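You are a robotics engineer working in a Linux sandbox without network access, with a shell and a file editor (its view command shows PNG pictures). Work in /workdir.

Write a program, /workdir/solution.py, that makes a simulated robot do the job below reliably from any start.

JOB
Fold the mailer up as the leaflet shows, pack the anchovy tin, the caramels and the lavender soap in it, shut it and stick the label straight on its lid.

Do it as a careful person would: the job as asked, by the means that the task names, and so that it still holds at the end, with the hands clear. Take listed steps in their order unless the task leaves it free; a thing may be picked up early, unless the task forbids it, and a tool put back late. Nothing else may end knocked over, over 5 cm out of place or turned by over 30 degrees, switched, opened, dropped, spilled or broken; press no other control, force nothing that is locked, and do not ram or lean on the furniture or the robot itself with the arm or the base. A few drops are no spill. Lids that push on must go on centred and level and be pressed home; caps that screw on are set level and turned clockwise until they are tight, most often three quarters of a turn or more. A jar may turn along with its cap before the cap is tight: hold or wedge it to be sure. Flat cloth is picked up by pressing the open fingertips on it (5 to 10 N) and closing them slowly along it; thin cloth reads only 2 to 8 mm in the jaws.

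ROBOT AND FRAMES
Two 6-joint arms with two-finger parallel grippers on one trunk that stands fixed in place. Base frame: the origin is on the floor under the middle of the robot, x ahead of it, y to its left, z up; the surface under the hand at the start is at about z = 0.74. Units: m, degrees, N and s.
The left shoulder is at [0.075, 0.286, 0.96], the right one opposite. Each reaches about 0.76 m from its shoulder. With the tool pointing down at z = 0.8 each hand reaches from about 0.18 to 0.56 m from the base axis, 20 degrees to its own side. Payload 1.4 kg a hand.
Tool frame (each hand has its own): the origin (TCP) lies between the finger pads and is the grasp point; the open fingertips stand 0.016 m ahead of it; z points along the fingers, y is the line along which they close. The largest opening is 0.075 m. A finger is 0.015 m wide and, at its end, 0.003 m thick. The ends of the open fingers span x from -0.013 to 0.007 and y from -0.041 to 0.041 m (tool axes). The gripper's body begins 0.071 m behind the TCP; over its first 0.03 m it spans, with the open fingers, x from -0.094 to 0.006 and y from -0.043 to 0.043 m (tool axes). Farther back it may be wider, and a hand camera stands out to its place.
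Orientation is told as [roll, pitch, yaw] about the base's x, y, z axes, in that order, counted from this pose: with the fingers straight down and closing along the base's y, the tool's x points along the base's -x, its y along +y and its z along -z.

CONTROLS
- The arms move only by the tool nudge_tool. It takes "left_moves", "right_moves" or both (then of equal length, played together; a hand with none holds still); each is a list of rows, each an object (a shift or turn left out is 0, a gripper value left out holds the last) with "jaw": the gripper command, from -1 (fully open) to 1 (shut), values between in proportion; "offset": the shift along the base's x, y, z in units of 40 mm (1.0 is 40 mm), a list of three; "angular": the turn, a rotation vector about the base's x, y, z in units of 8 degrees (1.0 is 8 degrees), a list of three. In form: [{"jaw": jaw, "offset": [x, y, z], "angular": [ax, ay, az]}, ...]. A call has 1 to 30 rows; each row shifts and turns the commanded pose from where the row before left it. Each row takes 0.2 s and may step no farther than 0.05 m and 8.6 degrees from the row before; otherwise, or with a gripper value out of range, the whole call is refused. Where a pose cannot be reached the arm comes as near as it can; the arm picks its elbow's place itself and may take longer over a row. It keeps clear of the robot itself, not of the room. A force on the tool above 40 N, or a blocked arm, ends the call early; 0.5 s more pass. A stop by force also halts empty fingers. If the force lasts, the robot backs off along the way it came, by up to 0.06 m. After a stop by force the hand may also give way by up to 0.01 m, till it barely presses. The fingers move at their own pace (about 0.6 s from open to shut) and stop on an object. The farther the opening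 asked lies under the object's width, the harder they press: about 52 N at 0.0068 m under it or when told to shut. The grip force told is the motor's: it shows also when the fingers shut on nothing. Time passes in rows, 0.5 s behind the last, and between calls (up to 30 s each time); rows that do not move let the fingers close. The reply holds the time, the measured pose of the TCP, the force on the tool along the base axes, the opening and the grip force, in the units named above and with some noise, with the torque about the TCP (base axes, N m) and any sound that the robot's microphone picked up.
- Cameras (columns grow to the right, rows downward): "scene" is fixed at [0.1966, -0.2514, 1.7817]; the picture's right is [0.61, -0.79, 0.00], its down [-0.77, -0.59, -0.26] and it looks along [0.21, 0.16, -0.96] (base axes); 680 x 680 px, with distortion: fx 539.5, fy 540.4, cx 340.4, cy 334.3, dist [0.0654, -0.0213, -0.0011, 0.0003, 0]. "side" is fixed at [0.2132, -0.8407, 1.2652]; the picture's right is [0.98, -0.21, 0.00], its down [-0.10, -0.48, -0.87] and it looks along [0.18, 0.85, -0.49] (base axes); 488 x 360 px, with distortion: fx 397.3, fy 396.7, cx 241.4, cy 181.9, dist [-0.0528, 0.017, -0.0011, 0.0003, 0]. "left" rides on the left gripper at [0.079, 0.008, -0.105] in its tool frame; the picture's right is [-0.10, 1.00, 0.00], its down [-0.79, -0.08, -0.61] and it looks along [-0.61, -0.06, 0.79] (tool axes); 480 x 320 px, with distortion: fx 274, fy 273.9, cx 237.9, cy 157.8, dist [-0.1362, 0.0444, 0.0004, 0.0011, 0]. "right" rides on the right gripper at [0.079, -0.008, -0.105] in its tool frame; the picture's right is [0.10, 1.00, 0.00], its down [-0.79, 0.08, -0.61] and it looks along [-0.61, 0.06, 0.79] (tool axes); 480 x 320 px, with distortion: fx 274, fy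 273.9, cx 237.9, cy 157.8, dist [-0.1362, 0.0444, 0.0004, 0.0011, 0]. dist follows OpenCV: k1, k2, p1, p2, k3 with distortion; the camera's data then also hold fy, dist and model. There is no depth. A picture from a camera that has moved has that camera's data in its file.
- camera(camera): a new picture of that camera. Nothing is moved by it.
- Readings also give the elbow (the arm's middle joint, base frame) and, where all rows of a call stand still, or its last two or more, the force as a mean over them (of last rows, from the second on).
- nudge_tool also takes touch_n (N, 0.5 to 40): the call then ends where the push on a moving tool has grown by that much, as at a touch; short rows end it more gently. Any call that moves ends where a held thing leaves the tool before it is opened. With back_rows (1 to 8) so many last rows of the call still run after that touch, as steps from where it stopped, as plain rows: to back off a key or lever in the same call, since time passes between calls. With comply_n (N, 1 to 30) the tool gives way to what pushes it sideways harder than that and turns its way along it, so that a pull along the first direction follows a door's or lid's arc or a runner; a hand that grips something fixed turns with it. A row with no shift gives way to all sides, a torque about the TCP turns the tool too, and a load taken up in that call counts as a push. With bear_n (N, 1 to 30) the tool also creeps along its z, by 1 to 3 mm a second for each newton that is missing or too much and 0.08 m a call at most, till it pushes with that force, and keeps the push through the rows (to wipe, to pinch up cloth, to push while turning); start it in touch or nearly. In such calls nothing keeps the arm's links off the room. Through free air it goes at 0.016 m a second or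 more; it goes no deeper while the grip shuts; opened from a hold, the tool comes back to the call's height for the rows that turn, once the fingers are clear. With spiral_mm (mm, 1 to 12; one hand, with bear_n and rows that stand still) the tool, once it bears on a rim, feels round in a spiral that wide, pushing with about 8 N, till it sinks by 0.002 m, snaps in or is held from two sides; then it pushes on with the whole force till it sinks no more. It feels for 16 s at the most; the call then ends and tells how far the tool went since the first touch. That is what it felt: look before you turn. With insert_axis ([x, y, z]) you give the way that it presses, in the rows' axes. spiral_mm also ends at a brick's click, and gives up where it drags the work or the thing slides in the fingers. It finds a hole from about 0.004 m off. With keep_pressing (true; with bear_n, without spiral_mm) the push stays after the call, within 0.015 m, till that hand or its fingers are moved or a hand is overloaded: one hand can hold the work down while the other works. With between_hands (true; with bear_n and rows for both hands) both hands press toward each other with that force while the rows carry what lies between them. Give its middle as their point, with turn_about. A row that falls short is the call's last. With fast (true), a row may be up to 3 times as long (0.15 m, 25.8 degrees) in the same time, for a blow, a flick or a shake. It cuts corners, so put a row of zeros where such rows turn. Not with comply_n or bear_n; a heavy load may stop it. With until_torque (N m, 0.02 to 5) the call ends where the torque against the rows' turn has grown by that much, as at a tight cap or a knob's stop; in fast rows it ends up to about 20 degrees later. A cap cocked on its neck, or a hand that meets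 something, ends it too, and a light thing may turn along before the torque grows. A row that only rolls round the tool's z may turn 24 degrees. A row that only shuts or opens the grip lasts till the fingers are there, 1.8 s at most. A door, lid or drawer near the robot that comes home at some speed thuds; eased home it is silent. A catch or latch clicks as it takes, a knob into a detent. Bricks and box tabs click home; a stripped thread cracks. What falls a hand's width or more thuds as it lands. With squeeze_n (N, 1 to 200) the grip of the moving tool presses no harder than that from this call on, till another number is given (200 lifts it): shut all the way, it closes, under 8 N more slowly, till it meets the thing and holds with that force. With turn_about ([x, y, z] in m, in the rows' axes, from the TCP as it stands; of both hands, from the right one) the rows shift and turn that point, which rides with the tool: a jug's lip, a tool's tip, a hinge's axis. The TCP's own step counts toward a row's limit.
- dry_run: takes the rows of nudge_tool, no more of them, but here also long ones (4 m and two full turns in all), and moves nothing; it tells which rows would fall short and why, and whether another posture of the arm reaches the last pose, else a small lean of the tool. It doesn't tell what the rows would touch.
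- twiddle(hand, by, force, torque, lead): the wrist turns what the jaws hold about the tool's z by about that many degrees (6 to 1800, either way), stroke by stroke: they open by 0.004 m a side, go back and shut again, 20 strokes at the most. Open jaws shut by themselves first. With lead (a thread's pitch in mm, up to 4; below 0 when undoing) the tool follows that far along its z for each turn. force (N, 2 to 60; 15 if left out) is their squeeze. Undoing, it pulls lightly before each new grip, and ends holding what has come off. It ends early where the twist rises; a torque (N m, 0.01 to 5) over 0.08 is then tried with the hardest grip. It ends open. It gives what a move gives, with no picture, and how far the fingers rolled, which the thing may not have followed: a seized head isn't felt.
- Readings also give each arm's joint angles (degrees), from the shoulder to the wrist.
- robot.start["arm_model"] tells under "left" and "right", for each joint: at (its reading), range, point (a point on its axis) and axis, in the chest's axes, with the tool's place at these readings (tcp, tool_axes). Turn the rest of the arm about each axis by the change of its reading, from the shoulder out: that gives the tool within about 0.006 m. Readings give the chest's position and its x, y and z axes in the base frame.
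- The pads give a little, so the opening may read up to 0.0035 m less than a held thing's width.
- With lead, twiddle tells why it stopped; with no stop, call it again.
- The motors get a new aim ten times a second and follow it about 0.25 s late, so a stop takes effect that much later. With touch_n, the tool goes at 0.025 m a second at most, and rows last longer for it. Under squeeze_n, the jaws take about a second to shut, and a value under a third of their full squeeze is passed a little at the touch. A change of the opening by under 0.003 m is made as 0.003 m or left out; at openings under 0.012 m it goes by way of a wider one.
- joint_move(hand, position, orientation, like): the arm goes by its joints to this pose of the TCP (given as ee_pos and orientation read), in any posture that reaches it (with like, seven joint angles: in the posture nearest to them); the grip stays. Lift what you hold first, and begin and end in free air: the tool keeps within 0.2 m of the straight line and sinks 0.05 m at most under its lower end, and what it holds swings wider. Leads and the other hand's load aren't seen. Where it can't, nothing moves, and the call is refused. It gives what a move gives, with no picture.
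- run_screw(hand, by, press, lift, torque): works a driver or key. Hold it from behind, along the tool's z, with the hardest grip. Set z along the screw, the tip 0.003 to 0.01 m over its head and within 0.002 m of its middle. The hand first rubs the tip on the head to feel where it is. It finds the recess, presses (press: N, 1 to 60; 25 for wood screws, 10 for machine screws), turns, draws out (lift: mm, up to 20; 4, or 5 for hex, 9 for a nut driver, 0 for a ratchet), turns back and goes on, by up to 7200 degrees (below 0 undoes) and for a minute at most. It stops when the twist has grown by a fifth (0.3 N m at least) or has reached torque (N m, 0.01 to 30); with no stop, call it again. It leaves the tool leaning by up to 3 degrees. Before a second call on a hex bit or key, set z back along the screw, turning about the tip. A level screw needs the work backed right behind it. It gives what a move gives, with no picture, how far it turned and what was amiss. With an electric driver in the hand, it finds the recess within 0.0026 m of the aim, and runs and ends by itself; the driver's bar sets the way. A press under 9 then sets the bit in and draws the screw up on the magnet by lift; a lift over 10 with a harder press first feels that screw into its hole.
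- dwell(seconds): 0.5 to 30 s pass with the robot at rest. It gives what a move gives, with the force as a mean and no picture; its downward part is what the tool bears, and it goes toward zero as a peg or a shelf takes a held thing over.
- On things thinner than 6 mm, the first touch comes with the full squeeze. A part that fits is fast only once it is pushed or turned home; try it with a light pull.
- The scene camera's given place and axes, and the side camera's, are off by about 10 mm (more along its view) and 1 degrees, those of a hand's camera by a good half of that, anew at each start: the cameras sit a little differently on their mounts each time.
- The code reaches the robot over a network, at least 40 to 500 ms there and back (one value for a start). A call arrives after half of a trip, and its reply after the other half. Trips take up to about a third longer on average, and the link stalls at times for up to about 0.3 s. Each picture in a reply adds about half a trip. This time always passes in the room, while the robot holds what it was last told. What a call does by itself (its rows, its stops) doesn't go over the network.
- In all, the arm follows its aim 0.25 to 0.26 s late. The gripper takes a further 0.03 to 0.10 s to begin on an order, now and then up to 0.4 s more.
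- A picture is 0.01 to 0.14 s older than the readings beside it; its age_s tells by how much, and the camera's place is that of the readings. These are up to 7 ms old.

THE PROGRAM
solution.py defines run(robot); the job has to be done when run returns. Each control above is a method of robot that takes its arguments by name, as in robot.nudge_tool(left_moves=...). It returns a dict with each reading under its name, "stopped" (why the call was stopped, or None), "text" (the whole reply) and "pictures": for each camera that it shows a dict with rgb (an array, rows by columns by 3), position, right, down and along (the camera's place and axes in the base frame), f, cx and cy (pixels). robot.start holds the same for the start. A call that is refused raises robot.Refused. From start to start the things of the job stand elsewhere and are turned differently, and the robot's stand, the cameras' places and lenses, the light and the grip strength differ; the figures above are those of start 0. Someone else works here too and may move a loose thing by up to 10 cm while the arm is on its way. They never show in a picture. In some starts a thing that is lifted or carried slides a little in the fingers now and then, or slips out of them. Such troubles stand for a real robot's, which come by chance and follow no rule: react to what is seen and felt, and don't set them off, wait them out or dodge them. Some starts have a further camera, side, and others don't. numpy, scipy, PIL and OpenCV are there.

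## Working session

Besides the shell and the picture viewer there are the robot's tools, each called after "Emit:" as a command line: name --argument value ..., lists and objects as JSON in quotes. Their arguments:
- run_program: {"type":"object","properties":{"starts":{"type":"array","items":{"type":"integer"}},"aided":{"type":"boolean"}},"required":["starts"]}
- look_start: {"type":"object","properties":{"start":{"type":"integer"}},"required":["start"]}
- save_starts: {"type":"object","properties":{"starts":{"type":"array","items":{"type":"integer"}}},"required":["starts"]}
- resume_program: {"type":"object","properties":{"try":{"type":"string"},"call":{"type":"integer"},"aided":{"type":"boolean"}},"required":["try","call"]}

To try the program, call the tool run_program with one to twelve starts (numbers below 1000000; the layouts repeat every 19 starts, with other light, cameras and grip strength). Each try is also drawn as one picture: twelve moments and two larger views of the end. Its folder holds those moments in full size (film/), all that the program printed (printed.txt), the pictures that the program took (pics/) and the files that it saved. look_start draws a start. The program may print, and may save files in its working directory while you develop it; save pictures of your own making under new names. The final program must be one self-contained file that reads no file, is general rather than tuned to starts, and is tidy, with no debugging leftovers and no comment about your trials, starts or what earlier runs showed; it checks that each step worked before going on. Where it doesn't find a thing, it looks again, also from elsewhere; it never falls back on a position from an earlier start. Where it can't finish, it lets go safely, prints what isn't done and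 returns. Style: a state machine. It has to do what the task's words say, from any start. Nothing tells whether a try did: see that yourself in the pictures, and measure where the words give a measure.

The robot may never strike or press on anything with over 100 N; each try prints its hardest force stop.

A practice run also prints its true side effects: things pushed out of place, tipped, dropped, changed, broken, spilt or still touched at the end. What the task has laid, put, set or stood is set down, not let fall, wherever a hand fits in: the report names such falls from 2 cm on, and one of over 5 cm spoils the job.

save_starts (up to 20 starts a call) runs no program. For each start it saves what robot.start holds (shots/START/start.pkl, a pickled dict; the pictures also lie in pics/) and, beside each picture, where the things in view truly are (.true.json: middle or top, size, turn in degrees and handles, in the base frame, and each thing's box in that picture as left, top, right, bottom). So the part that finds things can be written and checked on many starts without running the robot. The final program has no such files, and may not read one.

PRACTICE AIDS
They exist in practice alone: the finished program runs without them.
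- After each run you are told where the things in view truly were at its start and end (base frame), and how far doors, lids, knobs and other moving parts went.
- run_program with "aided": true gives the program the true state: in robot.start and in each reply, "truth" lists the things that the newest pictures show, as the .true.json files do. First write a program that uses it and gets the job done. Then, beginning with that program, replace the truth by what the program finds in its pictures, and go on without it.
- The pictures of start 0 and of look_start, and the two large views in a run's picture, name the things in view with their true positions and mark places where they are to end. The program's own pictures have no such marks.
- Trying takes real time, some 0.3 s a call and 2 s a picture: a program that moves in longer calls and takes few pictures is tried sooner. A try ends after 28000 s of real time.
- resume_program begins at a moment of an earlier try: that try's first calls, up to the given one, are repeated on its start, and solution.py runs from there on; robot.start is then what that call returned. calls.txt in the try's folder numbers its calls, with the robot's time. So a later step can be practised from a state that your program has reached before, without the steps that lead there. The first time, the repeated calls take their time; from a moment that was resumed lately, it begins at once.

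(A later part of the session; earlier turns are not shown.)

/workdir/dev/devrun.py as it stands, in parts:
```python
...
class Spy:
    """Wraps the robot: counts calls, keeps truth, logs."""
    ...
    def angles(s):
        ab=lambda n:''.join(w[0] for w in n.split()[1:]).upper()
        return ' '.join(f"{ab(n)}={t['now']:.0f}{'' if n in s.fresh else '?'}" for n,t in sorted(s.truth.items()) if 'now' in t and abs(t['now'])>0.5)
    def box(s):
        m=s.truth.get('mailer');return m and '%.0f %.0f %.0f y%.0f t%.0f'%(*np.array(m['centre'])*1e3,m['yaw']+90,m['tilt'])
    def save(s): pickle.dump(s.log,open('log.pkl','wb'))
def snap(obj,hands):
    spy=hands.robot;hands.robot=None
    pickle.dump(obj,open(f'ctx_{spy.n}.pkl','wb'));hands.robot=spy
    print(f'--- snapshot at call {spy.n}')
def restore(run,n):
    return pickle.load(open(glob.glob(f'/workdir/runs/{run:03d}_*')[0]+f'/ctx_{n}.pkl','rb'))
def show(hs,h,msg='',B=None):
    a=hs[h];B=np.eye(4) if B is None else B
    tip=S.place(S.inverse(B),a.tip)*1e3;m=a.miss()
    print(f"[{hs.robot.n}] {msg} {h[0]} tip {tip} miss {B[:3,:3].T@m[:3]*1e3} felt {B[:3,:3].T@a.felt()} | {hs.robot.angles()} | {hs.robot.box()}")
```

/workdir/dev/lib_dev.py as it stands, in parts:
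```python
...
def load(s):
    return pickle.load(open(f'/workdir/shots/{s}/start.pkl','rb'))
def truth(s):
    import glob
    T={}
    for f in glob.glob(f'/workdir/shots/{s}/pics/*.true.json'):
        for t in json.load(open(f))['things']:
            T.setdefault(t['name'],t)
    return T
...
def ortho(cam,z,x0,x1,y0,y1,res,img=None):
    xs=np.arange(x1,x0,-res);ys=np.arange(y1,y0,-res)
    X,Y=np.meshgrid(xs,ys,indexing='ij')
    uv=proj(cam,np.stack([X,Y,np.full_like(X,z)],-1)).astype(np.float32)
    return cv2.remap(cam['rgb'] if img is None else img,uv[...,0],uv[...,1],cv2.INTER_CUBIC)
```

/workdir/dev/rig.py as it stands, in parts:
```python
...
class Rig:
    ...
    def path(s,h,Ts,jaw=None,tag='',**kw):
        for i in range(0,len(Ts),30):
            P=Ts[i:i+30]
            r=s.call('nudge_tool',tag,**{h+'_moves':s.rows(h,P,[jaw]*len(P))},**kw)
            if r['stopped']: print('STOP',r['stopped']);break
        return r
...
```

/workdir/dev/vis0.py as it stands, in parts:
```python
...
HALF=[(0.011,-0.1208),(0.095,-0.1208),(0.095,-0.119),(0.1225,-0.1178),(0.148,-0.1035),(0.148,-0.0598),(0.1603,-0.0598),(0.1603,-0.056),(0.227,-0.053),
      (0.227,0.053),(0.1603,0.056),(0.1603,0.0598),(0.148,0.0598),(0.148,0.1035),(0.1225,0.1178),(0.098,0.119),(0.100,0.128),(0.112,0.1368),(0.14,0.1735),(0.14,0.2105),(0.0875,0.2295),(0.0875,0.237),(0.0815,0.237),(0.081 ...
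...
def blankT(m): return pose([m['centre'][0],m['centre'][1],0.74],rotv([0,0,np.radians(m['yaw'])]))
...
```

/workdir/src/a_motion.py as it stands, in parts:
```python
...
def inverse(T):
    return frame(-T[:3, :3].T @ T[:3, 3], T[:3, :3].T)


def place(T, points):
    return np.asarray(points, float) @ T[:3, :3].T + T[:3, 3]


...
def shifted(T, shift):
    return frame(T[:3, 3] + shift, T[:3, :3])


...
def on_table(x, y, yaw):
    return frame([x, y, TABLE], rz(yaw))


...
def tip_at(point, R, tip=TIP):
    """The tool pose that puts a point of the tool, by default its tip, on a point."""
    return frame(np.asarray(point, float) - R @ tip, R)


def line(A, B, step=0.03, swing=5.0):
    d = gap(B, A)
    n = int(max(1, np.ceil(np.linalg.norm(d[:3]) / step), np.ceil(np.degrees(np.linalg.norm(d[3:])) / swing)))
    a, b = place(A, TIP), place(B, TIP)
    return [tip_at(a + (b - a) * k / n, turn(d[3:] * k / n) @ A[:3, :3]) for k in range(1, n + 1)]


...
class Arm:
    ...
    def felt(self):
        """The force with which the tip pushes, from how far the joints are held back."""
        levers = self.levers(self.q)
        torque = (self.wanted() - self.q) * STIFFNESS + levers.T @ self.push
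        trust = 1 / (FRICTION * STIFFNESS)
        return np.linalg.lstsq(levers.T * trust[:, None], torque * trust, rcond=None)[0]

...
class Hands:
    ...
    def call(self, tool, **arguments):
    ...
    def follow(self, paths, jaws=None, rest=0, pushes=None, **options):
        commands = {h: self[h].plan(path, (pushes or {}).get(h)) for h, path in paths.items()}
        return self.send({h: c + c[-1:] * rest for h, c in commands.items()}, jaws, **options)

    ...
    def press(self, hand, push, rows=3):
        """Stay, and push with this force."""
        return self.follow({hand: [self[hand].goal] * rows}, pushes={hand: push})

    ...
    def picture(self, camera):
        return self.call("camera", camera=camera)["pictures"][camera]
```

View /workdir/start0/pics/000_scene.png

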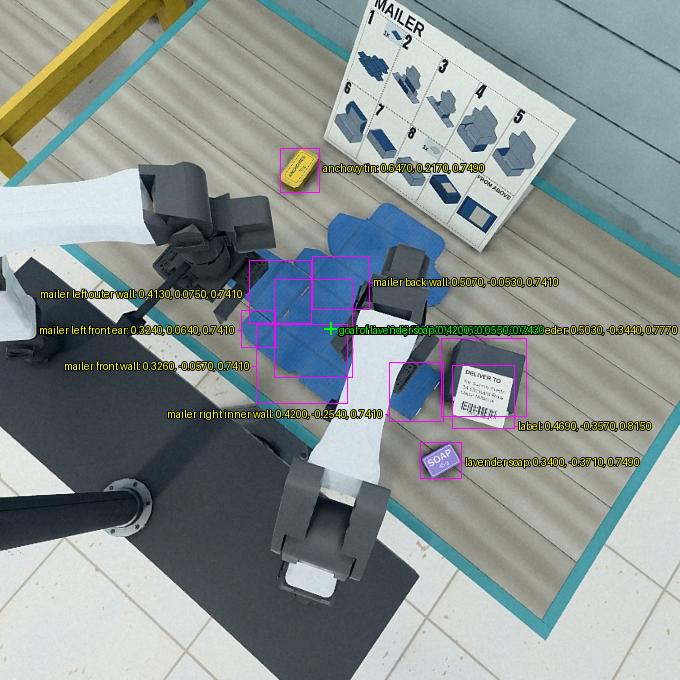

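```bash
cd /workdir; cat > solution.py <<'E'
import sys; sys.path.insert(0,'/workdir/dev')
from devrun import *
from sol import *
def run(robot):
    spy=Spy(robot,10);hs=restore(8,10);hs.robot=spy
    for h in HANDS: hs[h].push=np.zeros(3)
    B=on_table(0.387,-0.059,-12.3)
    at=lambda p,R,tip=TIP:B@tip_at(p,R,tip)
    F=lambda *f:B[:3,:3]@np.array(f)
    def sh(msg,tip):
        a=hs['right'];print(f"[{spy.n}] {msg} tip {place(inverse(B)@a.pose,tip)*1e3} felt {B[:3,:3].T@a.felt()} ft {B[:3,:3].T@a.force} | {spy.angles()} | {spy.box()}")
    try:
        hs.press('left',F(0,0,-14));show(hs,'left','',B)
        for tilt,N in ((8,6),(25,6),(2,7)):
            RR=aim(90,tilt,0)
            tip=np.array([0.001,0.0375,0.016])
            if (RR@[0,1,0])[0]>0: tip[1]*=-1
            hs.go('right',at([-0.131,-0.06,0.03],RR,tip),jaw=OPEN,rest=2,free=True)
            hs.go('right',at([-0.128,-0.06,0.007],RR,tip),step=0.003,rest=1,free=True);sh('above',tip)
            hs.go('right',at([-0.127,-0.06,0.0],RR,tip),step=0.002,push=F(0,0,-3));sh('down',tip)
            hs.go('right',at([-0.121,-0.06,0.0],RR,tip),step=0.001,push=F(N+1,0,-3));sh('in',tip)
            hs.picture('right')
            def arc(a,r=0.062): return at([-0.059-r*np.cos(np.radians(a)),-0.06,r*np.sin(np.radians(a))],RR,tip)
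            for a,d in ((0.5,2),(1,1),(2,0),(4,0),(8,0),(15,0),(25,0)):
                hs.go('right',arc(a),step=0.001,push=F(N*np.cos(np.radians(a)),0,-d-N*np.sin(np.radians(a))));sh(f'a {a}',tip)
            hs.picture('right')
            if spy.truth['mailer front wall']['now']>8: 
                snap(hs,hs);break
            hs.go('right',at([-0.131,-0.06,0.035],RR,tip),step=0.01);sh('released',tip)
            hs.picture('scene')
            m=spy.truth['mailer'];B=on_table(*m['centre'][:2],m['yaw']+90)
    finally: spy.save()
E
```

```text
(no output)
```

Emit:
resume_program --try "runs/008_start5" --call 10 --aided true

```text
start 5: the program ran to its end; ended at 87 s after 46 calls; force stops 0; side effects: gp box is still touched; picture: runs/010_start5/film.png
truly, at the start (base frame, m): mailer middle [0.387, -0.059, 0.741], turned -102.0 degrees; anchovy tin middle [0.393, 0.273, 0.749], turned -74.0 degrees; mailer inside top [0.391, -0.06, 0.743], turned -102.0 degrees; caramels middle [0.613, 0.199, 0.749], turned 107.0 degrees; lavender soap middle [0.326, -0.37, 0.749], turned 77.0 degrees; label middle [0.448, -0.416, 0.815], turned -95.0 degrees; mailer left front ear middle [0.326, 0.078, 0.741], turned to -0.0 degrees (shut 90.0, open 0.0); mailer front wall middle [0.299, -0.04, 0.741], turned to 0.0 degrees (shut 90.0, open 0.0); mailer left outer wall middle [0.415, 0.068, 0.741], turned to -0.0 degrees (shut 90.0, open 0.0); mailer right front ear middle [0.274, -0.159, 0.741], turned to -0.0 degrees (shut 90.0, open 0.0); mailer left wall top middle [0.422, 0.102, 0.741], turned to 0.0 degrees (shut 90.0, open 0.0); mailer right outer wall middle [0.359, -0.186, 0.741], turned to -0.0 degrees (shut 90.0, open 0.0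); mailer right wall top middle [0.352, -0.22, 0.741], turned to 0.0 degrees (shut 90.0, open 0.0); mailer left inner wall middle [0.429, 0.135, 0.741], turned to 0.0 degrees (shut 90.0, open 0.0); mailer right inner wall middle [0.345, -0.254, 0.741], turned to 0.0 degrees (shut 90.0, open 0.0); mailer right back ear middle [0.448, -0.197, 0.741], turned to 0.0 degrees (shut 90.0, open 0.0)
truly, at the end (base frame, m): mailer middle [0.391, -0.062, 0.741], turned -100.0 degrees; anchovy tin middle [0.393, 0.273, 0.749], turned -74.0 degrees; mailer inside top [0.395, -0.063, 0.743], turned -100.0 degrees; caramels middle [0.613, 0.199, 0.749], turned 107.0 degrees; lavender soap middle [0.326, -0.37, 0.749], turned 77.0 degrees; label middle [0.448, -0.416, 0.815], turned -95.0 degrees; mailer left outer wall middle [0.413, 0.066, 0.742], turned to 0.0 degrees (shut 90.0, open 0.0); mailer front wall middle [0.302, -0.047, 0.742], turned to 0.0 degrees (shut 90.0, open 0.0); mailer right front ear middle [0.283, -0.167, 0.742], turned to -0.0 degrees (shut 90.0, open 0.0); mailer left back ear middle [0.5, 0.042, 0.742], turned to 0.0 degrees (shut 90.0, open 0.0); mailer back wall middle [0.481, -0.077, 0.741], turned to 0.0 degrees (shut 90.0, open 0.0); mailer left wall top middle [0.419, 0.1, 0.742], turned to -0.0 degrees (shut 90.0, open 0.0); mailer left front ear middle [0.324, 0.072, 0.741], turned to -0.0 degrees (shut 90.0, open 0.0); mailer left inner wall middle [0.425, 0.134, 0.742], turned to -0.0 degrees (shut 90.0, open 0.0); mailer right outer wall middle [0.37, -0.19, 0.742], turned to 0.0 degrees (shut 90.0, open 0.0); mailer right wall top middle [0.364, -0.225, 0.742], turned to 0.0 degrees (shut 90.0, open 0.0)
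truly, parts that move: mailer left front ear turns from 90 (shut) to 0 (open) degrees: -0 at the start, -0 to -0 on the way, -0 at the end; mailer front wall turns from 90 (shut) to 0 (open) degrees: 0 at the start, 0 to 6.7 on the way, 0 at the end; mailer left outer wall turns from 90 (shut) to 0 (open) degrees: -0 at the start, -0 to -0 on the way, 0 at the end; mailer right front ear turns from 90 (shut) to 0 (open) degrees: -0 at the start, -0 to -0 on the way, -0 at the end; mailer left wall top turns from 90 (shut) to 0 (open) degrees: 0 at the start, 0 to 0 on the way, -0 at the end; mailer right outer wall turns from 90 (shut) to 0 (open) degrees: -0 at the start, -0 to -0 on the way, 0 at the end; mailer right wall top turns from 90 (shut) to 0 (open) degrees: 0 at the start, 0 to 0 on the way, 0 at the end; mailer left inner wall turns from 90 (shut) to 0 (open) degrees: 0 at the start, 0 to 0 on the way, -0 at the end
90.6 -49.2  23.2] felt [ 0.2 -0.4  0.9] ft [-0.3 -0.3 -3.7] | FW=1 | 388 -60 741 y-12 t0
[25] released tip [-127.1  -60.    32. ] felt [-1.   0.1  0.6] ft [ 2.8  3.5 -2.2] | FW=1 | 388 -60 741 y-12 t0
[28] above tip [-129.5  -60.1    6.1] felt [ 0.8 -0.3 -1.3] ft [-1.1  0.1  3.6] | FW=1 | 388 -60 741 y-12 t0
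[29] down tip [-128.1  -61.9    1. ] felt [ 0.6  0.5 -3.6] ft [-3.5  0.8  8.5] | FW=1 | 388 -60 741 y-12 t0
[30] in tip [-118.6  -58.7    1.3] felt [ 6.2  0.5 -1.7] ft [-9.4 -2.9  5.8] | FW=1 | 388 -60 741 y-12 t0
[32] a 0.5 tip [-118.4  -58.6    1.4] felt [ 5.   0.5 -0.4] ft [-7.1 -2.2  3.1] | FW=1 | 388 -60 741 y-12 t0
[33] a 1 tip [-118.3  -58.3    1.6] felt [4.9 0.5 0.8] ft [-7.6 -2.4 -1. ] | FW=1 | 388 -60 741 y-12 t0
[34] a 2 tip [-117.9  -58.1    1.8] felt [4.6 0.4 2.2] ft [-4.2  1.6 -4.9] | FW=1 | 388 -60 741 y-12 t0
[35] a 4 tip [-117.9  -58.2    2.9] felt [4.4 0.2 2.2] ft [-5.   0.7 -5.2] | FW=2 | 388 -60 741 y-11 t0
[36] a 8 tip [-117.6  -58.7    5.7] felt [4.1 0.1 2.1] ft [-5.  -0.6 -5. ] | FW=4 | 389 -60 741 y-11 t0
[37] a 15 tip [-100.1  -53.2   20.5] felt [0.1 0.4 1.8] ft [-0.7  0.3 -3.8] |  | 389 -60 741 y-11 t0
[38] a 25 tip [-97.5 -51.4  28.2] felt [ 0.2 -0.5 -0.2] ft [-0.4  0.  -3.9] |  | 389 -60 741 y-11 t0
[40] released tip [-123.9  -56.7   38.2] felt [-0.3 -0.5 -3.2] ft [ 2.   5.4 -2.6] |  | 389 -60 741 y-11 t0
[43] above tip [-128.8  -58.     8.3] felt [ 0.5 -0.4 -1.8] ft [-0.7  1.9  3.2] |  | 389 -60 741 y-11 t0
[44] down tip [-129.2  -60.9    1.1] felt [ 0.4 -0.1 -3.2] ft [-1.6  0.3  7.8] |  | 389 -60 741 y-11 t0
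[45] in tip [-118.4  -58.3    0.4] felt [ 7.5 -0.2 -2.7] ft [-12.3  -4.4   5.7] |  | 389 -60 741 y-11 t0
[47] a 0.5 tip [-118.3  -58.5    0.5] felt [ 6.5 -0.1 -1.6] ft [-9.6 -2.7  1.9] |  | 389 -61 741 y-11 t0
[48] a 1 tip [-117.4  -59.1    0.5] felt [6.3 0.2 0.6] ft [-9.5 -3.3 -1.7] |  | 390 -61 741 y-11 t0
[49] a 2 tip [-117.   -59.2    0.7] felt [6.2 0.2 1.9] ft [-7.8 -2.4 -3.8] |  | 390 -61 741 y-11 t0
[50] a 4 tip [-116.9  -59.3    1. ] felt [5.9 0.2 2.9] ft [-6.2  0.4 -4. ] | FW=1 | 390 -61 741 y-11 t0
[51] a 8 tip [-116.3  -59.6    3.1] felt [5.6 0.3 3.8] ft [-7.  -0.6 -5.8] | FW=2 | 390 -61 741 y-11 t0
[52] a 15 tip [-115.2  -60.7    7.7] felt [5.1 0.3 4.6] ft [-5.9 -1.1 -5.4] | FW=7 | 391 -62 741 y-10 t0
[53] a 25 tip [-82.6 -47.2  23.7] felt [ 0.2 -0.3  1.1] ft [-0.5  0.5 -4.5] |  | 391 -62 741 y-10 t0
[55] released tip [-128.9  -58.3   32.7] felt [-0.5 -0.5 -0.8] ft [ 3.8  4.4 -2.5] |  | 391 -62 741 y-10 t0
```

```bash
cd /workdir; cat dev/lib_dev.py dev/mont.py; ls pics
```

```text
import pickle, json, numpy as np, cv2
def load(s):
    return pickle.load(open(f'/workdir/shots/{s}/start.pkl','rb'))
def truth(s):
    import glob
    T={}
    for f in glob.glob(f'/workdir/shots/{s}/pics/*.true.json'):
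        for t in json.load(open(f))['things']:
            T.setdefault(t['name'],t)
    return T
def proj(cam,P):
    P=np.asarray(P,float)
    R=np.array([cam['right'],cam['down'],cam['along']],float)
    q=(P-np.array(cam['position']))@R.T
    x=q[...,0]/q[...,2];y=q[...,1]/q[...,2]
    k1,k2,p1,p2,k3=cam['dist']
    r2=x*x+y*y;g=1+k1*r2+k2*r2*r2+k3*r2**3
    xd=x*g+2*p1*x*y+p2*(r2+2*x*x);yd=y*g+p1*(r2+2*y*y)+2*p2*x*y
    return np.stack([cam['f']*xd+cam['cx'],cam['fy']*yd+cam['cy']],-1)
def ortho(cam,z,x0,x1,y0,y1,res,img=None):
    xs=np.arange(x1,x0,-res);ys=np.arange(y1,y0,-res)
    X,Y=np.meshgrid(xs,ys,indexing='ij')
    uv=proj(cam,np.stack([X,Y,np.full_like(X,z)],-1)).astype(np.float32)
    return cv2.remap(cam['rgb'] if img is None else img,uv[...,0],uv[...,1],cv2.INTER_CUBIC)
import sys,cv2,numpy as np,os
def mont(files,out,cols=3,scale=1.0,W=None):
    ims=[]
    for f in files:
        im=cv2.imread(f)
        s=scale if W is None else W/im.shape[1]
        im=cv2.resize(im,None,fx=s,fy=s,interpolation=cv2.INTER_CUBIC if s>1 else cv2.INTER_AREA)
        cv2.putText(im,os.path.basename(f)[:-4],(4,16),0,0.55,(0,0,255),2)
        ims.append(im)
    rows=[]
    for i in range(0,len(ims),cols):
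        g=ims[i:i+cols];h=max(x.shape[0] for x in g)
        rows.append(np.hstack([np.pad(x,((0,h-x.shape[0]),(0,0),(0,0))) for x in g]))
    w=max(r.shape[1] for r in rows)
    cv2.imwrite(out,np.vstack([np.pad(r,((0,0),(0,w-r.shape[1]),(0,0))) for r in rows]))
if __name__=='__main__':
    mont(sys.argv[3:],'/workdir/pics/m.png',int(sys.argv[1]),W=int(sys.argv[2]))
all.png
b.png
leaf.png
m.png
m0.png
m12.png
m16.png
m4.png
m8.png
```

```bash
cd /workdir/dev; cat > ov.py <<'E'
from lib_dev import *
import vis0
ims=[]
for s in range(19):
    st=load(s);T=truth(s);cam=st['pictures']['scene'];res=0.004
    im=ortho(cam,0.74,0.05,1.0,-0.6,0.7,res)[...,::-1].copy()
    px=lambda p:(int((0.7-p[1])/res),int((1.0-p[0])/res))
    m=T.get('mailer')
    if m:
        B=vis0.blankT(m);pts=np.array(vis0.HALF+[(-u,v) for u,v in vis0.HALF[::-1]])
        P=pts@B[:2,:2].T+B[:2,3]
        cv2.polylines(im,[np.array([px(p) for p in P])],True,(0,0,255),1)
    for x in (0.2,0.3,0.4,0.5): cv2.line(im,px((x,0.7)),px((x,0.66)),(0,0,0),1);cv2.line(im,px((x,-0.56)),px((x,-0.6)),(0,0,0),1)
    for y in (0.286,-0.286): cv2.circle(im,px((0.075,y)),int(0.5/res),(0,200,0),1)
    cv2.putText(im,str(s),(3,20),0,0.7,(0,0,255),2);ims.append(im)
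ims.append(ims[0]*0)
cv2.imwrite('/workdir/pics/m.png',np.vstack([np.hstack(ims[i:i+5]) for i in range(0,20,5)]))
E
python3 ov.py
```

```text
(no output)
```

View /workdir/pics/m.png

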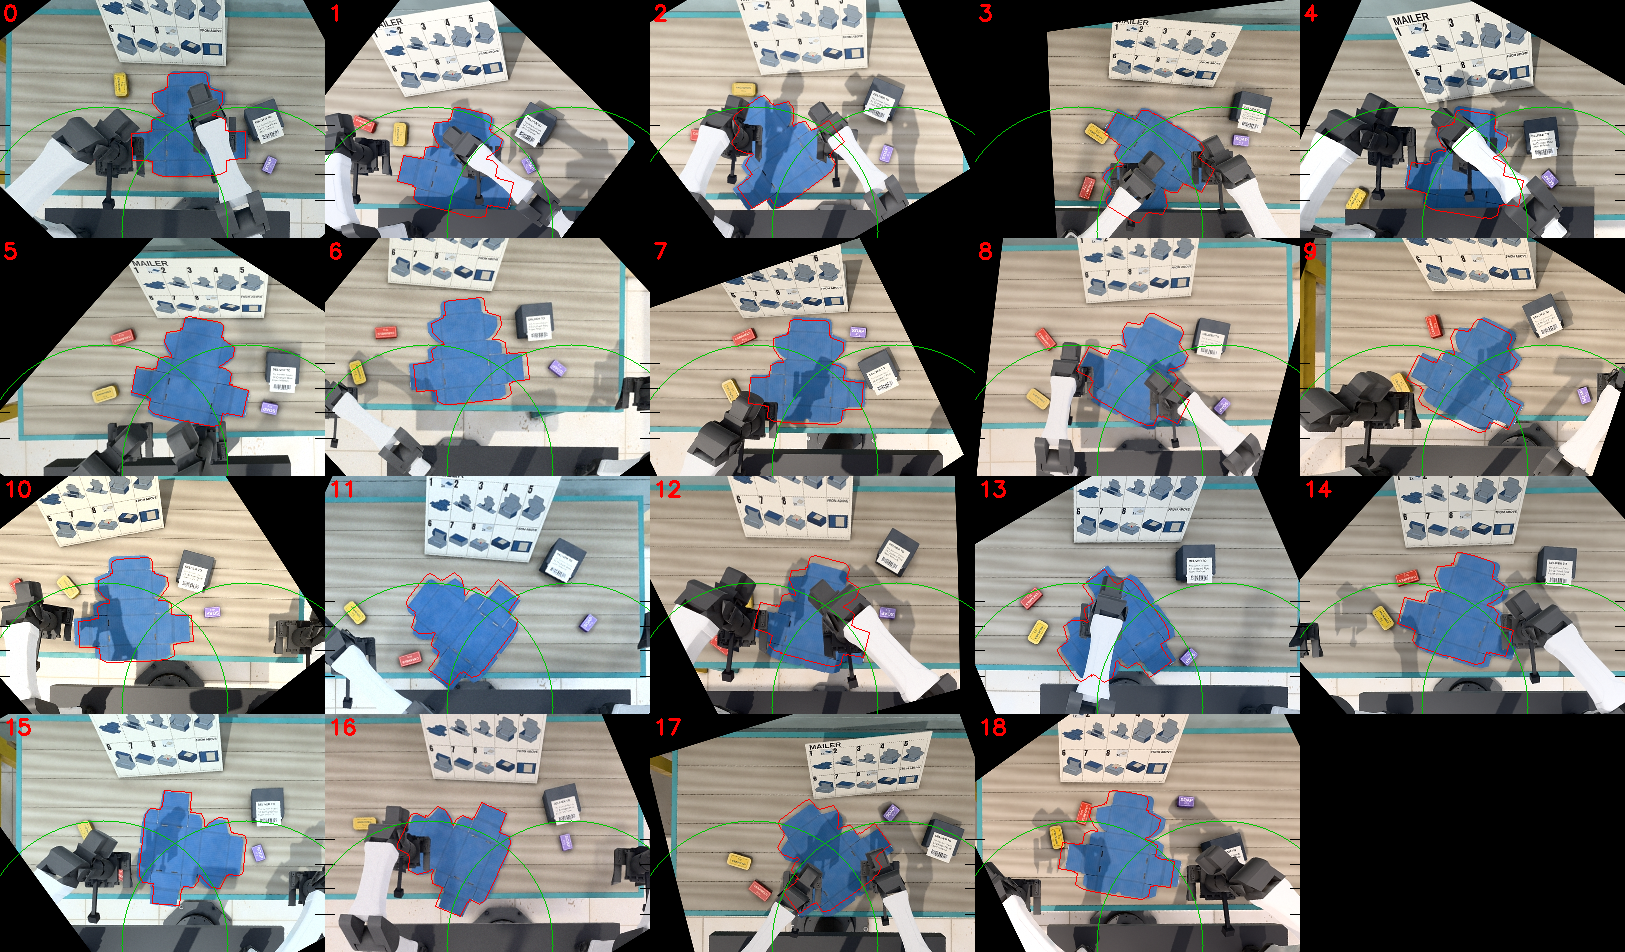

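```bash
cd /workdir; cat > solution.py <<'E'
import sys; sys.path.insert(0,'/workdir/dev')
from devrun import *
from sol import *
def run(robot):
    spy=Spy(robot,10);hs=restore(8,10);hs.robot=spy
    for h in HANDS: hs[h].push=np.zeros(3)
    B=on_table(0.387,-0.059,-12.3)
    at=lambda p,R,tip=TIP:B@tip_at(p,R,tip)
    F=lambda *f:B[:3,:3]@np.array(f)
    def sh(msg,tip):
        a=hs['right'];print(f"[{spy.n}] {msg} tip {place(inverse(B)@a.pose,tip)*1e3} felt {B[:3,:3].T@a.felt()} ft {B[:3,:3].T@a.force} | {spy.angles()} | {spy.box()}")
    def lift(edge,d,r,N,angles,tilt=3,yaw=0):
        edge=np.r_[edge,0];d=np.r_[d,0.];up=np.array([0,0,1.])
        RR=aim(yaw,tilt*d[0],tilt*d[1])
        tip=np.array([0.001,0.0375,0.016])
        if (RR@[0,1,0])@d>0: tip[1]*=-1
        hs.go('right',shifted(hs['right'].goal,[0,0,0.03]),at(edge-0.01*d+0.04*up,RR,tip),jaw=OPEN,rest=1,free=True)
        hs.go('right',at(edge-0.008*d+0.007*up,RR,tip),step=0.005,rest=1,free=True);sh('above',tip)
        hs.go('right',at(edge-0.007*d,RR,tip),step=0.002,push=F(0,0,-3))
        hs.go('right',at(edge,RR,tip),step=0.0015,push=F(*(N*d-3*up)));sh('in',tip)
        hs.picture('scene')
        last=0
        for A in angles:
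            path=[];pushes=[]
            for a in np.radians(np.linspace(last,A,int(abs(A-last)*r/0.12)+2)[1:]):
                path.append(at(edge+d*r*(1-np.cos(a))+up*r*np.sin(a),RR,tip));pushes.append(F(*(N*(d*np.cos(a)-up*np.sin(a)))))
            hs.follow({'right':path},pushes={'right':pushes});sh(f'a {A}',tip);last=A
        a=np.radians(A)
        hs.go('right',shifted(hs['right'].goal,F(*(-0.02*(d*np.cos(a)-up*np.sin(a))))),step=0.005);sh('released',tip)
        hs.picture('scene');sh('later',tip)
    try:
        hs.go('left',shifted(hs['left'].goal,[0,0,0.03]),at([0,-0.03,0.02],aim(-20,-10,-25)),at([0,-0.03,0.0],aim(-20,-10,-25)),step=0.01)
        hs.press('left',F(0,0,-20));show(hs,'left','',B)
        lift([0,-0.227],[0,1],0.129,5,(10,20,30,45))
        m=spy.truth['mailer'];B=on_table(*m['centre'][:2],m['yaw']+90)
        hs.go('right',shifted(hs['right'].goal,[-0.03,-0.03,0.03]),shifted(hs['right'].goal,[-0.1,-0.03,0.03]))
        lift([-0.092,-0.148],[0,1],0.053,6,(15,30,45))
        snap(hs,hs)
    finally: spy.save()
E
```

```text
(no output)
```

Emit:
resume_program --try "runs/008_start5" --call 10 --aided true

```text
start 5: the program ran to its end; ended at 70 s after 24 calls; force stops 0; side effects: gp box is still touched; picture: runs/011_start5/film.png
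truly, at the start (base frame, m): mailer middle [0.387, -0.059, 0.741], turned -102.0 degrees; anchovy tin middle [0.393, 0.273, 0.749], turned -74.0 degrees; mailer inside top [0.391, -0.06, 0.743], turned -102.0 degrees; caramels middle [0.613, 0.199, 0.749], turned 107.0 degrees; lavender soap middle [0.326, -0.37, 0.749], turned 77.0 degrees; label middle [0.448, -0.416, 0.815], turned -95.0 degrees; mailer left front ear middle [0.326, 0.078, 0.741], turned to -0.0 degrees (shut 90.0, open 0.0); mailer front wall middle [0.299, -0.04, 0.741], turned to 0.0 degrees (shut 90.0, open 0.0); mailer left outer wall middle [0.415, 0.068, 0.741], turned to -0.0 degrees (shut 90.0, open 0.0); mailer right front ear middle [0.274, -0.159, 0.741], turned to -0.0 degrees (shut 90.0, open 0.0); mailer left wall top middle [0.422, 0.102, 0.741], turned to 0.0 degrees (shut 90.0, open 0.0); mailer right outer wall middle [0.359, -0.186, 0.741], turned to -0.0 degrees (shut 90.0, open 0.0); mailer right wall top middle [0.352, -0.22, 0.741], turned to 0.0 degrees (shut 90.0, open 0.0); mailer left inner wall middle [0.429, 0.135, 0.741], turned to 0.0 degrees (shut 90.0, open 0.0); mailer right inner wall middle [0.345, -0.254, 0.741], turned to 0.0 degrees (shut 90.0, open 0.0); mailer right back ear middle [0.448, -0.197, 0.741], turned to 0.0 degrees (shut 90.0, open 0.0)
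truly, at the end (base frame, m): mailer middle [0.387, -0.059, 0.741], turned -102.0 degrees; anchovy tin middle [0.393, 0.273, 0.749], turned -74.0 degrees; mailer inside top [0.391, -0.06, 0.743], turned -102.0 degrees; caramels middle [0.613, 0.199, 0.749], turned 107.0 degrees; lavender soap middle [0.326, -0.37, 0.749], turned 77.0 degrees; label middle [0.448, -0.416, 0.815], turned -95.0 degrees; mailer right front ear middle [0.274, -0.158, 0.748], turned to 13.5 degrees (shut 90.0, open 0.0); mailer back wall middle [0.476, -0.078, 0.742], turned to 0.0 degrees (shut 90.0, open 0.0); mailer front wall middle [0.299, -0.04, 0.742], turned to 0.0 degrees (shut 90.0, open 0.0); mailer right outer wall middle [0.359, -0.186, 0.742], turned to 0.7 degrees (shut 90.0, open 0.0); mailer right wall top middle [0.352, -0.22, 0.742], turned to -0.0 degrees (shut 90.0, open 0.0); mailer right back ear middle [0.448, -0.197, 0.742], turned to 0.0 degrees (shut 90.0, open 0.0); mailer right inner wall middle [0.345, -0.254, 0.743], turned to 0.2 degrees (shut 90.0, open 0.0); mailer left outer wall middle [0.415, 0.068, 0.742], turned to 0.0 degrees (shut 90.0, open 0.0); mailer left back ear middle [0.5, 0.04, 0.742], turned to 0.0 degrees (shut 90.0, open 0.0); mailer left front ear middle [0.326, 0.078, 0.742], turned to 0.0 degrees (shut 90.0, open 0.0)
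truly, parts that move: mailer left front ear turns from 90 (shut) to 0 (open) degrees: -0 at the start, -0 to -0 on the way, 0 at the end; mailer front wall turns from 90 (shut) to 0 (open) degrees: 0 at the start, 0 to 0 on the way, 0 at the end; mailer left outer wall turns from 90 (shut) to 0 (open) degrees: -0 at the start, -0 to -0 on the way, 0 at the end; mailer right front ear turns from 90 (shut) to 0 (open) degrees: -0 at the start, -0 to 36.7 on the way, 13.5 at the end; mailer left wall top turns from 90 (shut) to 0 (open) degrees: 0 at the start, 0 to 0 on the way, -0 at the end; mailer right outer wall turns from 90 (shut) to 0 (open) degrees: -0 at the start, -0 to 12.5 on the way, 0.7 at the end; mailer right wall top turns from 90 (shut) to 0 (open) degrees: 0 at the start, 0 to 14.6 on the way, -0 at the end; mailer left inner wall turns from 90 (shut) to 0 (open) degrees: 0 at the start, 0 to 0 on the way, -0 at the end
[12]  l tip [ -4.3 -31.1  -2.8] miss [4.1 1.1 2.9] felt [  0.3   0.7 -19.4] |  | 387 -59 741 y-12 t0
[14] above tip [   1.  -234.3    7.9] felt [-0.2 -0.  -1.5] ft [ 1.7 -1.5  3.1] |  | 387 -59 741 y-12 t0
[16] in tip [  -1.2 -225.8    0.7] felt [ 0.3  4.8 -3.4] ft [-3.9 -7.9  5.3] |  | 387 -59 741 y-12 t0
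[18] a 10 tip [  -0.6 -224.4   17.8] felt [0.1 4.5 1.6] ft [ 0.5 -5.8 -3.1] | RIW=3 ROW=4 RWT=3 | 387 -59 741 y-12 t0
[19] a 20 tip [  -0.6 -218.9   39.2] felt [-0.1  4.2  0.8] ft [-0.6 -5.6 -2.6] | RIW=9 ROW=8 RWT=9 | 387 -59 741 y-12 t0
[20] a 30 tip [  -0.7 -209.2   58.3] felt [-0.   3.7  0.7] ft [-0. -5. -3.] | RIW=14 ROW=12 RWT=15 | 387 -59 741 y-12 t0
[21] a 45 tip [   1.5 -170.3   82. ] felt [ 0.3 -1.2  1.1] ft [ 0.5 -0.3 -3.5] | ROW=1 | 387 -59 741 y-12 t0
[22] released tip [  -1.3 -199.7  102.1] felt [ 0.2 -0.9 -0.1] ft [-0.8  0.8 -2.4] | ROW=1 | 387 -59 741 y-12 t0
[23] later tip [  -1.3 -199.7  102.1] felt [ 0.2 -0.9 -0.1] ft [-0.8  0.8 -2.4] | ROW=1 | 387 -59 741 y-12 t0
[26] above tip [ -92.4 -156.7    6.9] felt [0.2 0.1 1.1] ft [ 1.9 -0.2  2.2] | ROW=1 | 387 -59 741 y-12 t0
[28] in tip [ -91.6 -145.5    0.5] felt [ 0.2  5.7 -2.9] ft [-2.8 -9.9  4.5] | ROW=1 | 387 -59 741 y-12 t0
[30] a 15 tip [ -91.3 -144.    10.5] felt [0.1 5.  0.8] ft [-0.1 -7.3 -4.9] | RFE=10 ROW=1 | 387 -59 741 y-12 t0
[31] a 30 tip [ -91.5 -141.    22.3] felt [0.  4.7 0.5] ft [ 0.3 -6.  -3.7] | RFE=23 ROW=1 | 387 -59 741 y-12 t0
[32] a 45 tip [ -91.4 -134.9   33.9] felt [ 0.   4.4 -0.7] ft [-0.9 -6.2 -2.3] | RFE=37 ROW=1 | 387 -59 741 y-12 t0
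[33] released tip [ -90.9 -145.4   51. ] felt [ 0.1 -0.3  1.5] ft [ 2.7  5.1 -1.9] | RFE=14 ROW=1 | 387 -59 741 y-12 t0
[34] later tip [ -90.9 -145.4   51. ] felt [ 0.1 -0.3  1.5] ft [ 2.7  5.1 -1.9] | RFE=14 ROW=1 | 387 -59 741 y-12 t0
--- snapshot at call 34
```

```bash
cd /workdir; cat > solution.py <<'E'
import sys; sys.path.insert(0,'/workdir/dev')
from devrun import *
from sol import *
def run(robot):
    spy=Spy(robot,34);hs=restore(11,34);hs.robot=spy
    B=on_table(0.387,-0.059,-12.3)
    at=lambda p,R,tip=TIP:B@tip_at(p,R,tip)
    F=lambda *f:B[:3,:3]@np.array(f)
    def sh(msg,tip=TIP):
        a=hs['right'];print(f"[{spy.n}] {msg} tip {place(inverse(B)@a.pose,tip)*1e3} felt {B[:3,:3].T@a.felt()} | {spy.angles()} | {spy.box()}")
    try:
        hs.picture('scene')
        R=aim(0,0,40)
        def P(a,r=0.042):
            a=np.radians(a);return at(np.array([-0.09,-0.095,0.0014])+r*np.array([0,-np.cos(a),np.sin(a)])-0.004*np.array([0,np.sin(a),np.cos(a)]),R)
        hs.go('right',at([-0.09,-0.165,0.04],R),jaw=SHUT,rest=2,free=True)
        hs.go('right',at([-0.09,-0.16,0.004],R),at([-0.09,-0.143,0.004],R),step=0.005);sh('under')
        last=10
        for A,hold in ((45,0),(45,10),(70,0),(90,0),(90,10),(110,0),(130,0),(150,0)):
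            hs.follow({'right':[P(a) for a in np.linspace(last,A,8)]});sh(f'A {A}')
            if hold: hs.call('dwell',seconds=hold);sh('held')
            last=max(10,A-60)
            hs.follow({'right':[P(a) for a in np.linspace(A,last,6)]});sh('  back')
        hs.call('dwell',seconds=20);sh('later');hs.picture('scene');hs.picture('side');hs.picture('right');sh('later')
    finally: spy.save()
E
```

```text
(no output)
```

Emit:
resume_program --try "runs/011_start5" --call 34 --aided true

```text
start 5: the program ran to its end; ended at 153 s after 25 calls; force stops 0; side effects: gp box is still touched; picture: runs/012_start5/film.png
truly, at the start (base frame, m): mailer middle [0.387, -0.059, 0.741], turned -102.0 degrees; anchovy tin middle [0.393, 0.273, 0.749], turned -74.0 degrees; mailer inside top [0.391, -0.06, 0.743], turned -102.0 degrees; caramels middle [0.613, 0.199, 0.749], turned 107.0 degrees; lavender soap middle [0.326, -0.37, 0.749], turned 77.0 degrees; label middle [0.448, -0.416, 0.815], turned -95.0 degrees; mailer left front ear middle [0.326, 0.078, 0.741], turned to -0.0 degrees (shut 90.0, open 0.0); mailer front wall middle [0.299, -0.04, 0.741], turned to 0.0 degrees (shut 90.0, open 0.0); mailer left outer wall middle [0.415, 0.068, 0.741], turned to -0.0 degrees (shut 90.0, open 0.0); mailer right front ear middle [0.274, -0.159, 0.741], turned to -0.0 degrees (shut 90.0, open 0.0); mailer left wall top middle [0.422, 0.102, 0.741], turned to 0.0 degrees (shut 90.0, open 0.0); mailer right outer wall middle [0.359, -0.186, 0.741], turned to -0.0 degrees (shut 90.0, open 0.0); mailer right wall top middle [0.352, -0.22, 0.741], turned to 0.0 degrees (shut 90.0, open 0.0); mailer left inner wall middle [0.429,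 0.135, 0.741], turned to 0.0 degrees (shut 90.0, open 0.0); mailer right inner wall middle [0.345, -0.254, 0.741], turned to 0.0 degrees (shut 90.0, open 0.0); mailer right back ear middle [0.448, -0.197, 0.741], turned to 0.0 degrees (shut 90.0, open 0.0)
truly, at the end (base frame, m): mailer middle [0.387, -0.059, 0.741], turned -102.0 degrees; anchovy tin middle [0.393, 0.273, 0.749], turned -74.0 degrees; mailer inside top [0.391, -0.06, 0.743], turned -102.0 degrees; caramels middle [0.613, 0.199, 0.749], turned 107.0 degrees; lavender soap middle [0.326, -0.37, 0.749], turned 77.0 degrees; label middle [0.448, -0.416, 0.815], turned -95.0 degrees; mailer right front ear middle [0.274, -0.158, 0.748], turned to 13.5 degrees (shut 90.0, open 0.0); mailer back wall middle [0.476, -0.079, 0.741], turned to 0.0 degrees (shut 90.0, open 0.0); mailer front wall middle [0.299, -0.04, 0.742], turned to 0.0 degrees (shut 90.0, open 0.0); mailer right outer wall middle [0.359, -0.186, 0.742], turned to 0.7 degrees (shut 90.0, open 0.0); mailer right wall top middle [0.352, -0.22, 0.742], turned to -0.0 degrees (shut 90.0, open 0.0); mailer right back ear middle [0.448, -0.197, 0.742], turned to 0.0 degrees (shut 90.0, open 0.0); mailer right inner wall middle [0.345, -0.254, 0.743], turned to 0.2 degrees (shut 90.0, open 0.0); mailer left outer wall middle [0.415, 0.068, 0.741], turned to 0.0 degrees (shut 90.0, open 0.0); mailer left back ear middle [0.5, 0.04, 0.742], turned to 0.0 degrees (shut 90.0, open 0.0); mailer left front ear middle [0.326, 0.078, 0.742], turned to 0.0 degrees (shut 90.0, open 0.0)
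truly, parts that move: mailer left front ear turns from 90 (shut) to 0 (open) degrees: -0 at the start, -0 to -0 on the way, 0 at the end; mailer front wall turns from 90 (shut) to 0 (open) degrees: 0 at the start, 0 to 0 on the way, 0 at the end; mailer left outer wall turns from 90 (shut) to 0 (open) degrees: -0 at the start, -0 to -0 on the way, 0 at the end; mailer right front ear turns from 90 (shut) to 0 (open) degrees: -0 at the start, -0 to 36.7 on the way, 13.5 at the end; mailer left wall top turns from 90 (shut) to 0 (open) degrees: 0 at the start, 0 to 0 on the way, -0 at the end; mailer right outer wall turns from 90 (shut) to 0 (open) degrees: -0 at the start, -0 to 12.5 on the way, 0.7 at the end; mailer right wall top turns from 90 (shut) to 0 (open) degrees: 0 at the start, 0 to 14.6 on the way, -0 at the end; mailer left inner wall turns from 90 (shut) to 0 (open) degrees: 0 at the start, 0 to 0 on the way, -0 at the end
   [37] >> right hand out of reach, approached as far as the arm can: row 3 (row 3: the arm would meet the robot's body; short by 0.005 m and 0.0 degrees)
[37] under tip [ -94.1 -164.    33.9] felt [ -1.4  42.4 -46.8] | RFE=14 ROW=1 | 387 -59 741 y-12 t0
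[38] A 45 tip [ -87.2 -146.4   57.3] felt [ -0.8  39.4 -42. ] | RFE=14 ROW=1 | 387 -59 741 y-12 t0
[39]   back tip [ -90.9 -156.    36.6] felt [ -0.9  42.9 -46.3] | RFE=14 ROW=1 | 387 -59 741 y-12 t0
[40] A 45 tip [ -89.1 -143.4   61.5] felt [ -0.6  39.7 -42.1] | RFE=14 ROW=1 | 387 -59 741 y-12 t0
[41] held tip [ -88.  -142.4   62.2] felt [ -0.3  38.6 -40.9] | RFE=14 ROW=1 | 387 -59 741 y-12 t0
[42]   back tip [ -91.5 -155.6   37.2] felt [ -0.9  43.  -46.3] | RFE=14 ROW=1 | 387 -59 741 y-12 t0
[43] A 70 tip [ -88.2 -128.3   73.9] felt [ -0.7  39.8 -41.1] | RFE=14 ROW=1 | 387 -59 741 y-12 t0
[44]   back tip [ -93.  -155.6   37.6] felt [ -0.8  42.9 -46.2] | RFE=14 ROW=1 | 387 -59 741 y-12 t0
[45] A 90 tip [ -89.9 -113.2   77.8] felt [ -0.5  36.8 -37.2] | RFE=14 ROW=1 | 387 -59 741 y-12 t0
[46]   back tip [ -91.8 -151.9   50.3] felt [ -0.9  42.3 -45.3] | RFE=14 ROW=1 | 387 -59 741 y-12 t0
[47] A 90 tip [ -89.4 -113.7   78. ] felt [ -0.5  37.5 -37.9] | RFE=14 ROW=1 | 387 -59 741 y-12 t0
[48] held tip [ -87.6 -112.6   78.6] felt [ -0.2  36.3 -36.7] | RFE=14 ROW=1 | 387 -59 741 y-12 t0
[49]   back tip [ -91.8 -152.1   50.8] felt [ -0.8  42.4 -45.3] | RFE=14 ROW=1 | 387 -59 741 y-12 t0
[50] A 110 tip [-91.4 -99.5  75.1] felt [ -0.9  35.1 -35.1] | RFE=14 ROW=1 | 387 -59 741 y-12 t0
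[51]   back tip [ -87.8 -143.4   62.2] felt [ -0.7  41.6 -43.8] | RFE=14 ROW=1 | 387 -59 741 y-12 t0
[52] A 130 tip [-92.8 -86.5  69.2] felt [ -0.9  33.8 -33.2] | RFE=14 ROW=1 | 387 -59 741 y-12 t0
[53]   back tip [ -87.5 -129.9   71.8] felt [ -0.5  39.2 -40.4] | RFE=14 ROW=1 | 387 -59 741 y-12 t0
[54] A 150 tip [-90.6 -75.6  59.6] felt [ -1.3  33.4 -32.6] | RFE=14 ROW=1 | 387 -59 741 y-12 t0
[55]   back tip [ -85.2 -114.6   76.4] felt [ -0.4  36.9 -37.1] | RFE=14 ROW=1 | 387 -59 741 y-12 t0
[56] later tip [ -88.4 -116.2   76.6] felt [ -0.6  39.  -39.3] | RFE=14 ROW=1 | 387 -59 741 y-12 t0
[59] later tip [ -88.4 -116.2   76.6] felt [ -0.6  39.  -39.3] | RFE=14 ROW=1 | 387 -59 741 y-12 t0
```

```bash
cd /workdir; python3 - <<'E'
import pickle
L=pickle.load(open('runs/012_start5/log.pkl','rb'))
for l in L[1:4]:
    print(l['n'],l['name'],len(l['kw'].get('right_moves',[])));print('\n'.join(x for x in l['r']['text'].split('\n') if not x.startswith('left') and 'truth' not in x)[:900]);print([k for k in l['r'] if not k.startswith(('left','right'))])
E
python3 - <<'E'
import cv2
im=cv2.imread('/workdir/runs/012_start5/film.png');print(im.shape)
E
```

```text
36 nudge_tool 10
clock: 73.3
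right_ee_pos: [0.2613, -0.2121, 0.7908]
right_orientation: [39.2, 3.6, -14.0]
right_ft_force: [0.7, 1.3, 2.0]
right_mean force: [1.02, 1.07, 2.47]
right_wrist_torque: [-0.08, 0.14, -0.11]
right_opening: 0.0
right_grip_force: 35.4
right_joint angles: [-6.7, 18.1, 0.0, 146.5, 13.1, 50.7, 9.3]
right_elbow: [0.1608, -0.312, 1.2109]
right joints allow a turn about the tool's z of: [110.0, 0.0]
chest position: [-0.0004, 0.0, 0.9599]
chest axes: [[1.0, 0.0, 0.0003], [0.0, 1.0, -0.0001], [-0.0003, 0.0001, 1.0]]
['stopped', 'text', 'clock', 'chest position', 'chest axes', 'truth', 'pictures']
37 nudge_tool 12
clock: 74.7
right_ee_pos: [0.2582, -0.2096, 0.7855]
right_orientation: [39.1, 5.2, -14.2]
right_ft_force: [-0.8, -2.4, 5.4]
right_wrist_torque: [-0.19, 0.27, 0.23]
right_opening: 0.0
right_grip_force: 35.6
right_joint angles: [-6.2, 20.0, 0.0, 146.5, 12.2, 50.6, 10.3]
right_elbow: [0.17, -0.312, 1.2079]
right hand out of reach, approached as far as the arm can: row 3 (row 3: the arm would meet the robot's body; short by 0.005 m and 0.0 degrees)
right joints allow a turn about the tool's z of: [110.0, 0.0]
chest position: [-0.0004, 0.0, 0.9599]
chest axes: [[1.0, 0.0, 0.0003], [0.0, 1.0, -0.0001], [-0.0003, 0.0001, 1.0]]
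['stopped', 'text', 'clock', 'chest position', 'chest axes', 'truth', 'pictures']
38 nudge_tool 8
clock: 77.0
right_ee_pos: [0.2686, -0.1944, 0.808]
right_orientation: [39.7, 3.4, -13.6]
right_ft_force: [0.0, -1.2, -3.8]
right_wrist_torque: [-0.09, -0.1, 0.03]
right_opening: 0.0
right_grip_force: 35.5
right_joint angles: [-2.4, 14.3, 0.0, 145.5, 14.3, 50.6, 14.6]
right_elbow: [0.145, -0.3029, 1.216]
right joints allow a turn about the tool's z of: [110.0, -140.0]
chest position: [-0.0004, 0.0, 0.9599]
chest axes: [[1.0, 0.0, 0.0003], [0.0, 1.0, -0.0001], [-0.0003, 0.0001, 1.0]]
['stopped', 'text', 'clock', 'chest position', 'chest axes', 'truth', 'pictures']
(1000, 1280, 3)
```

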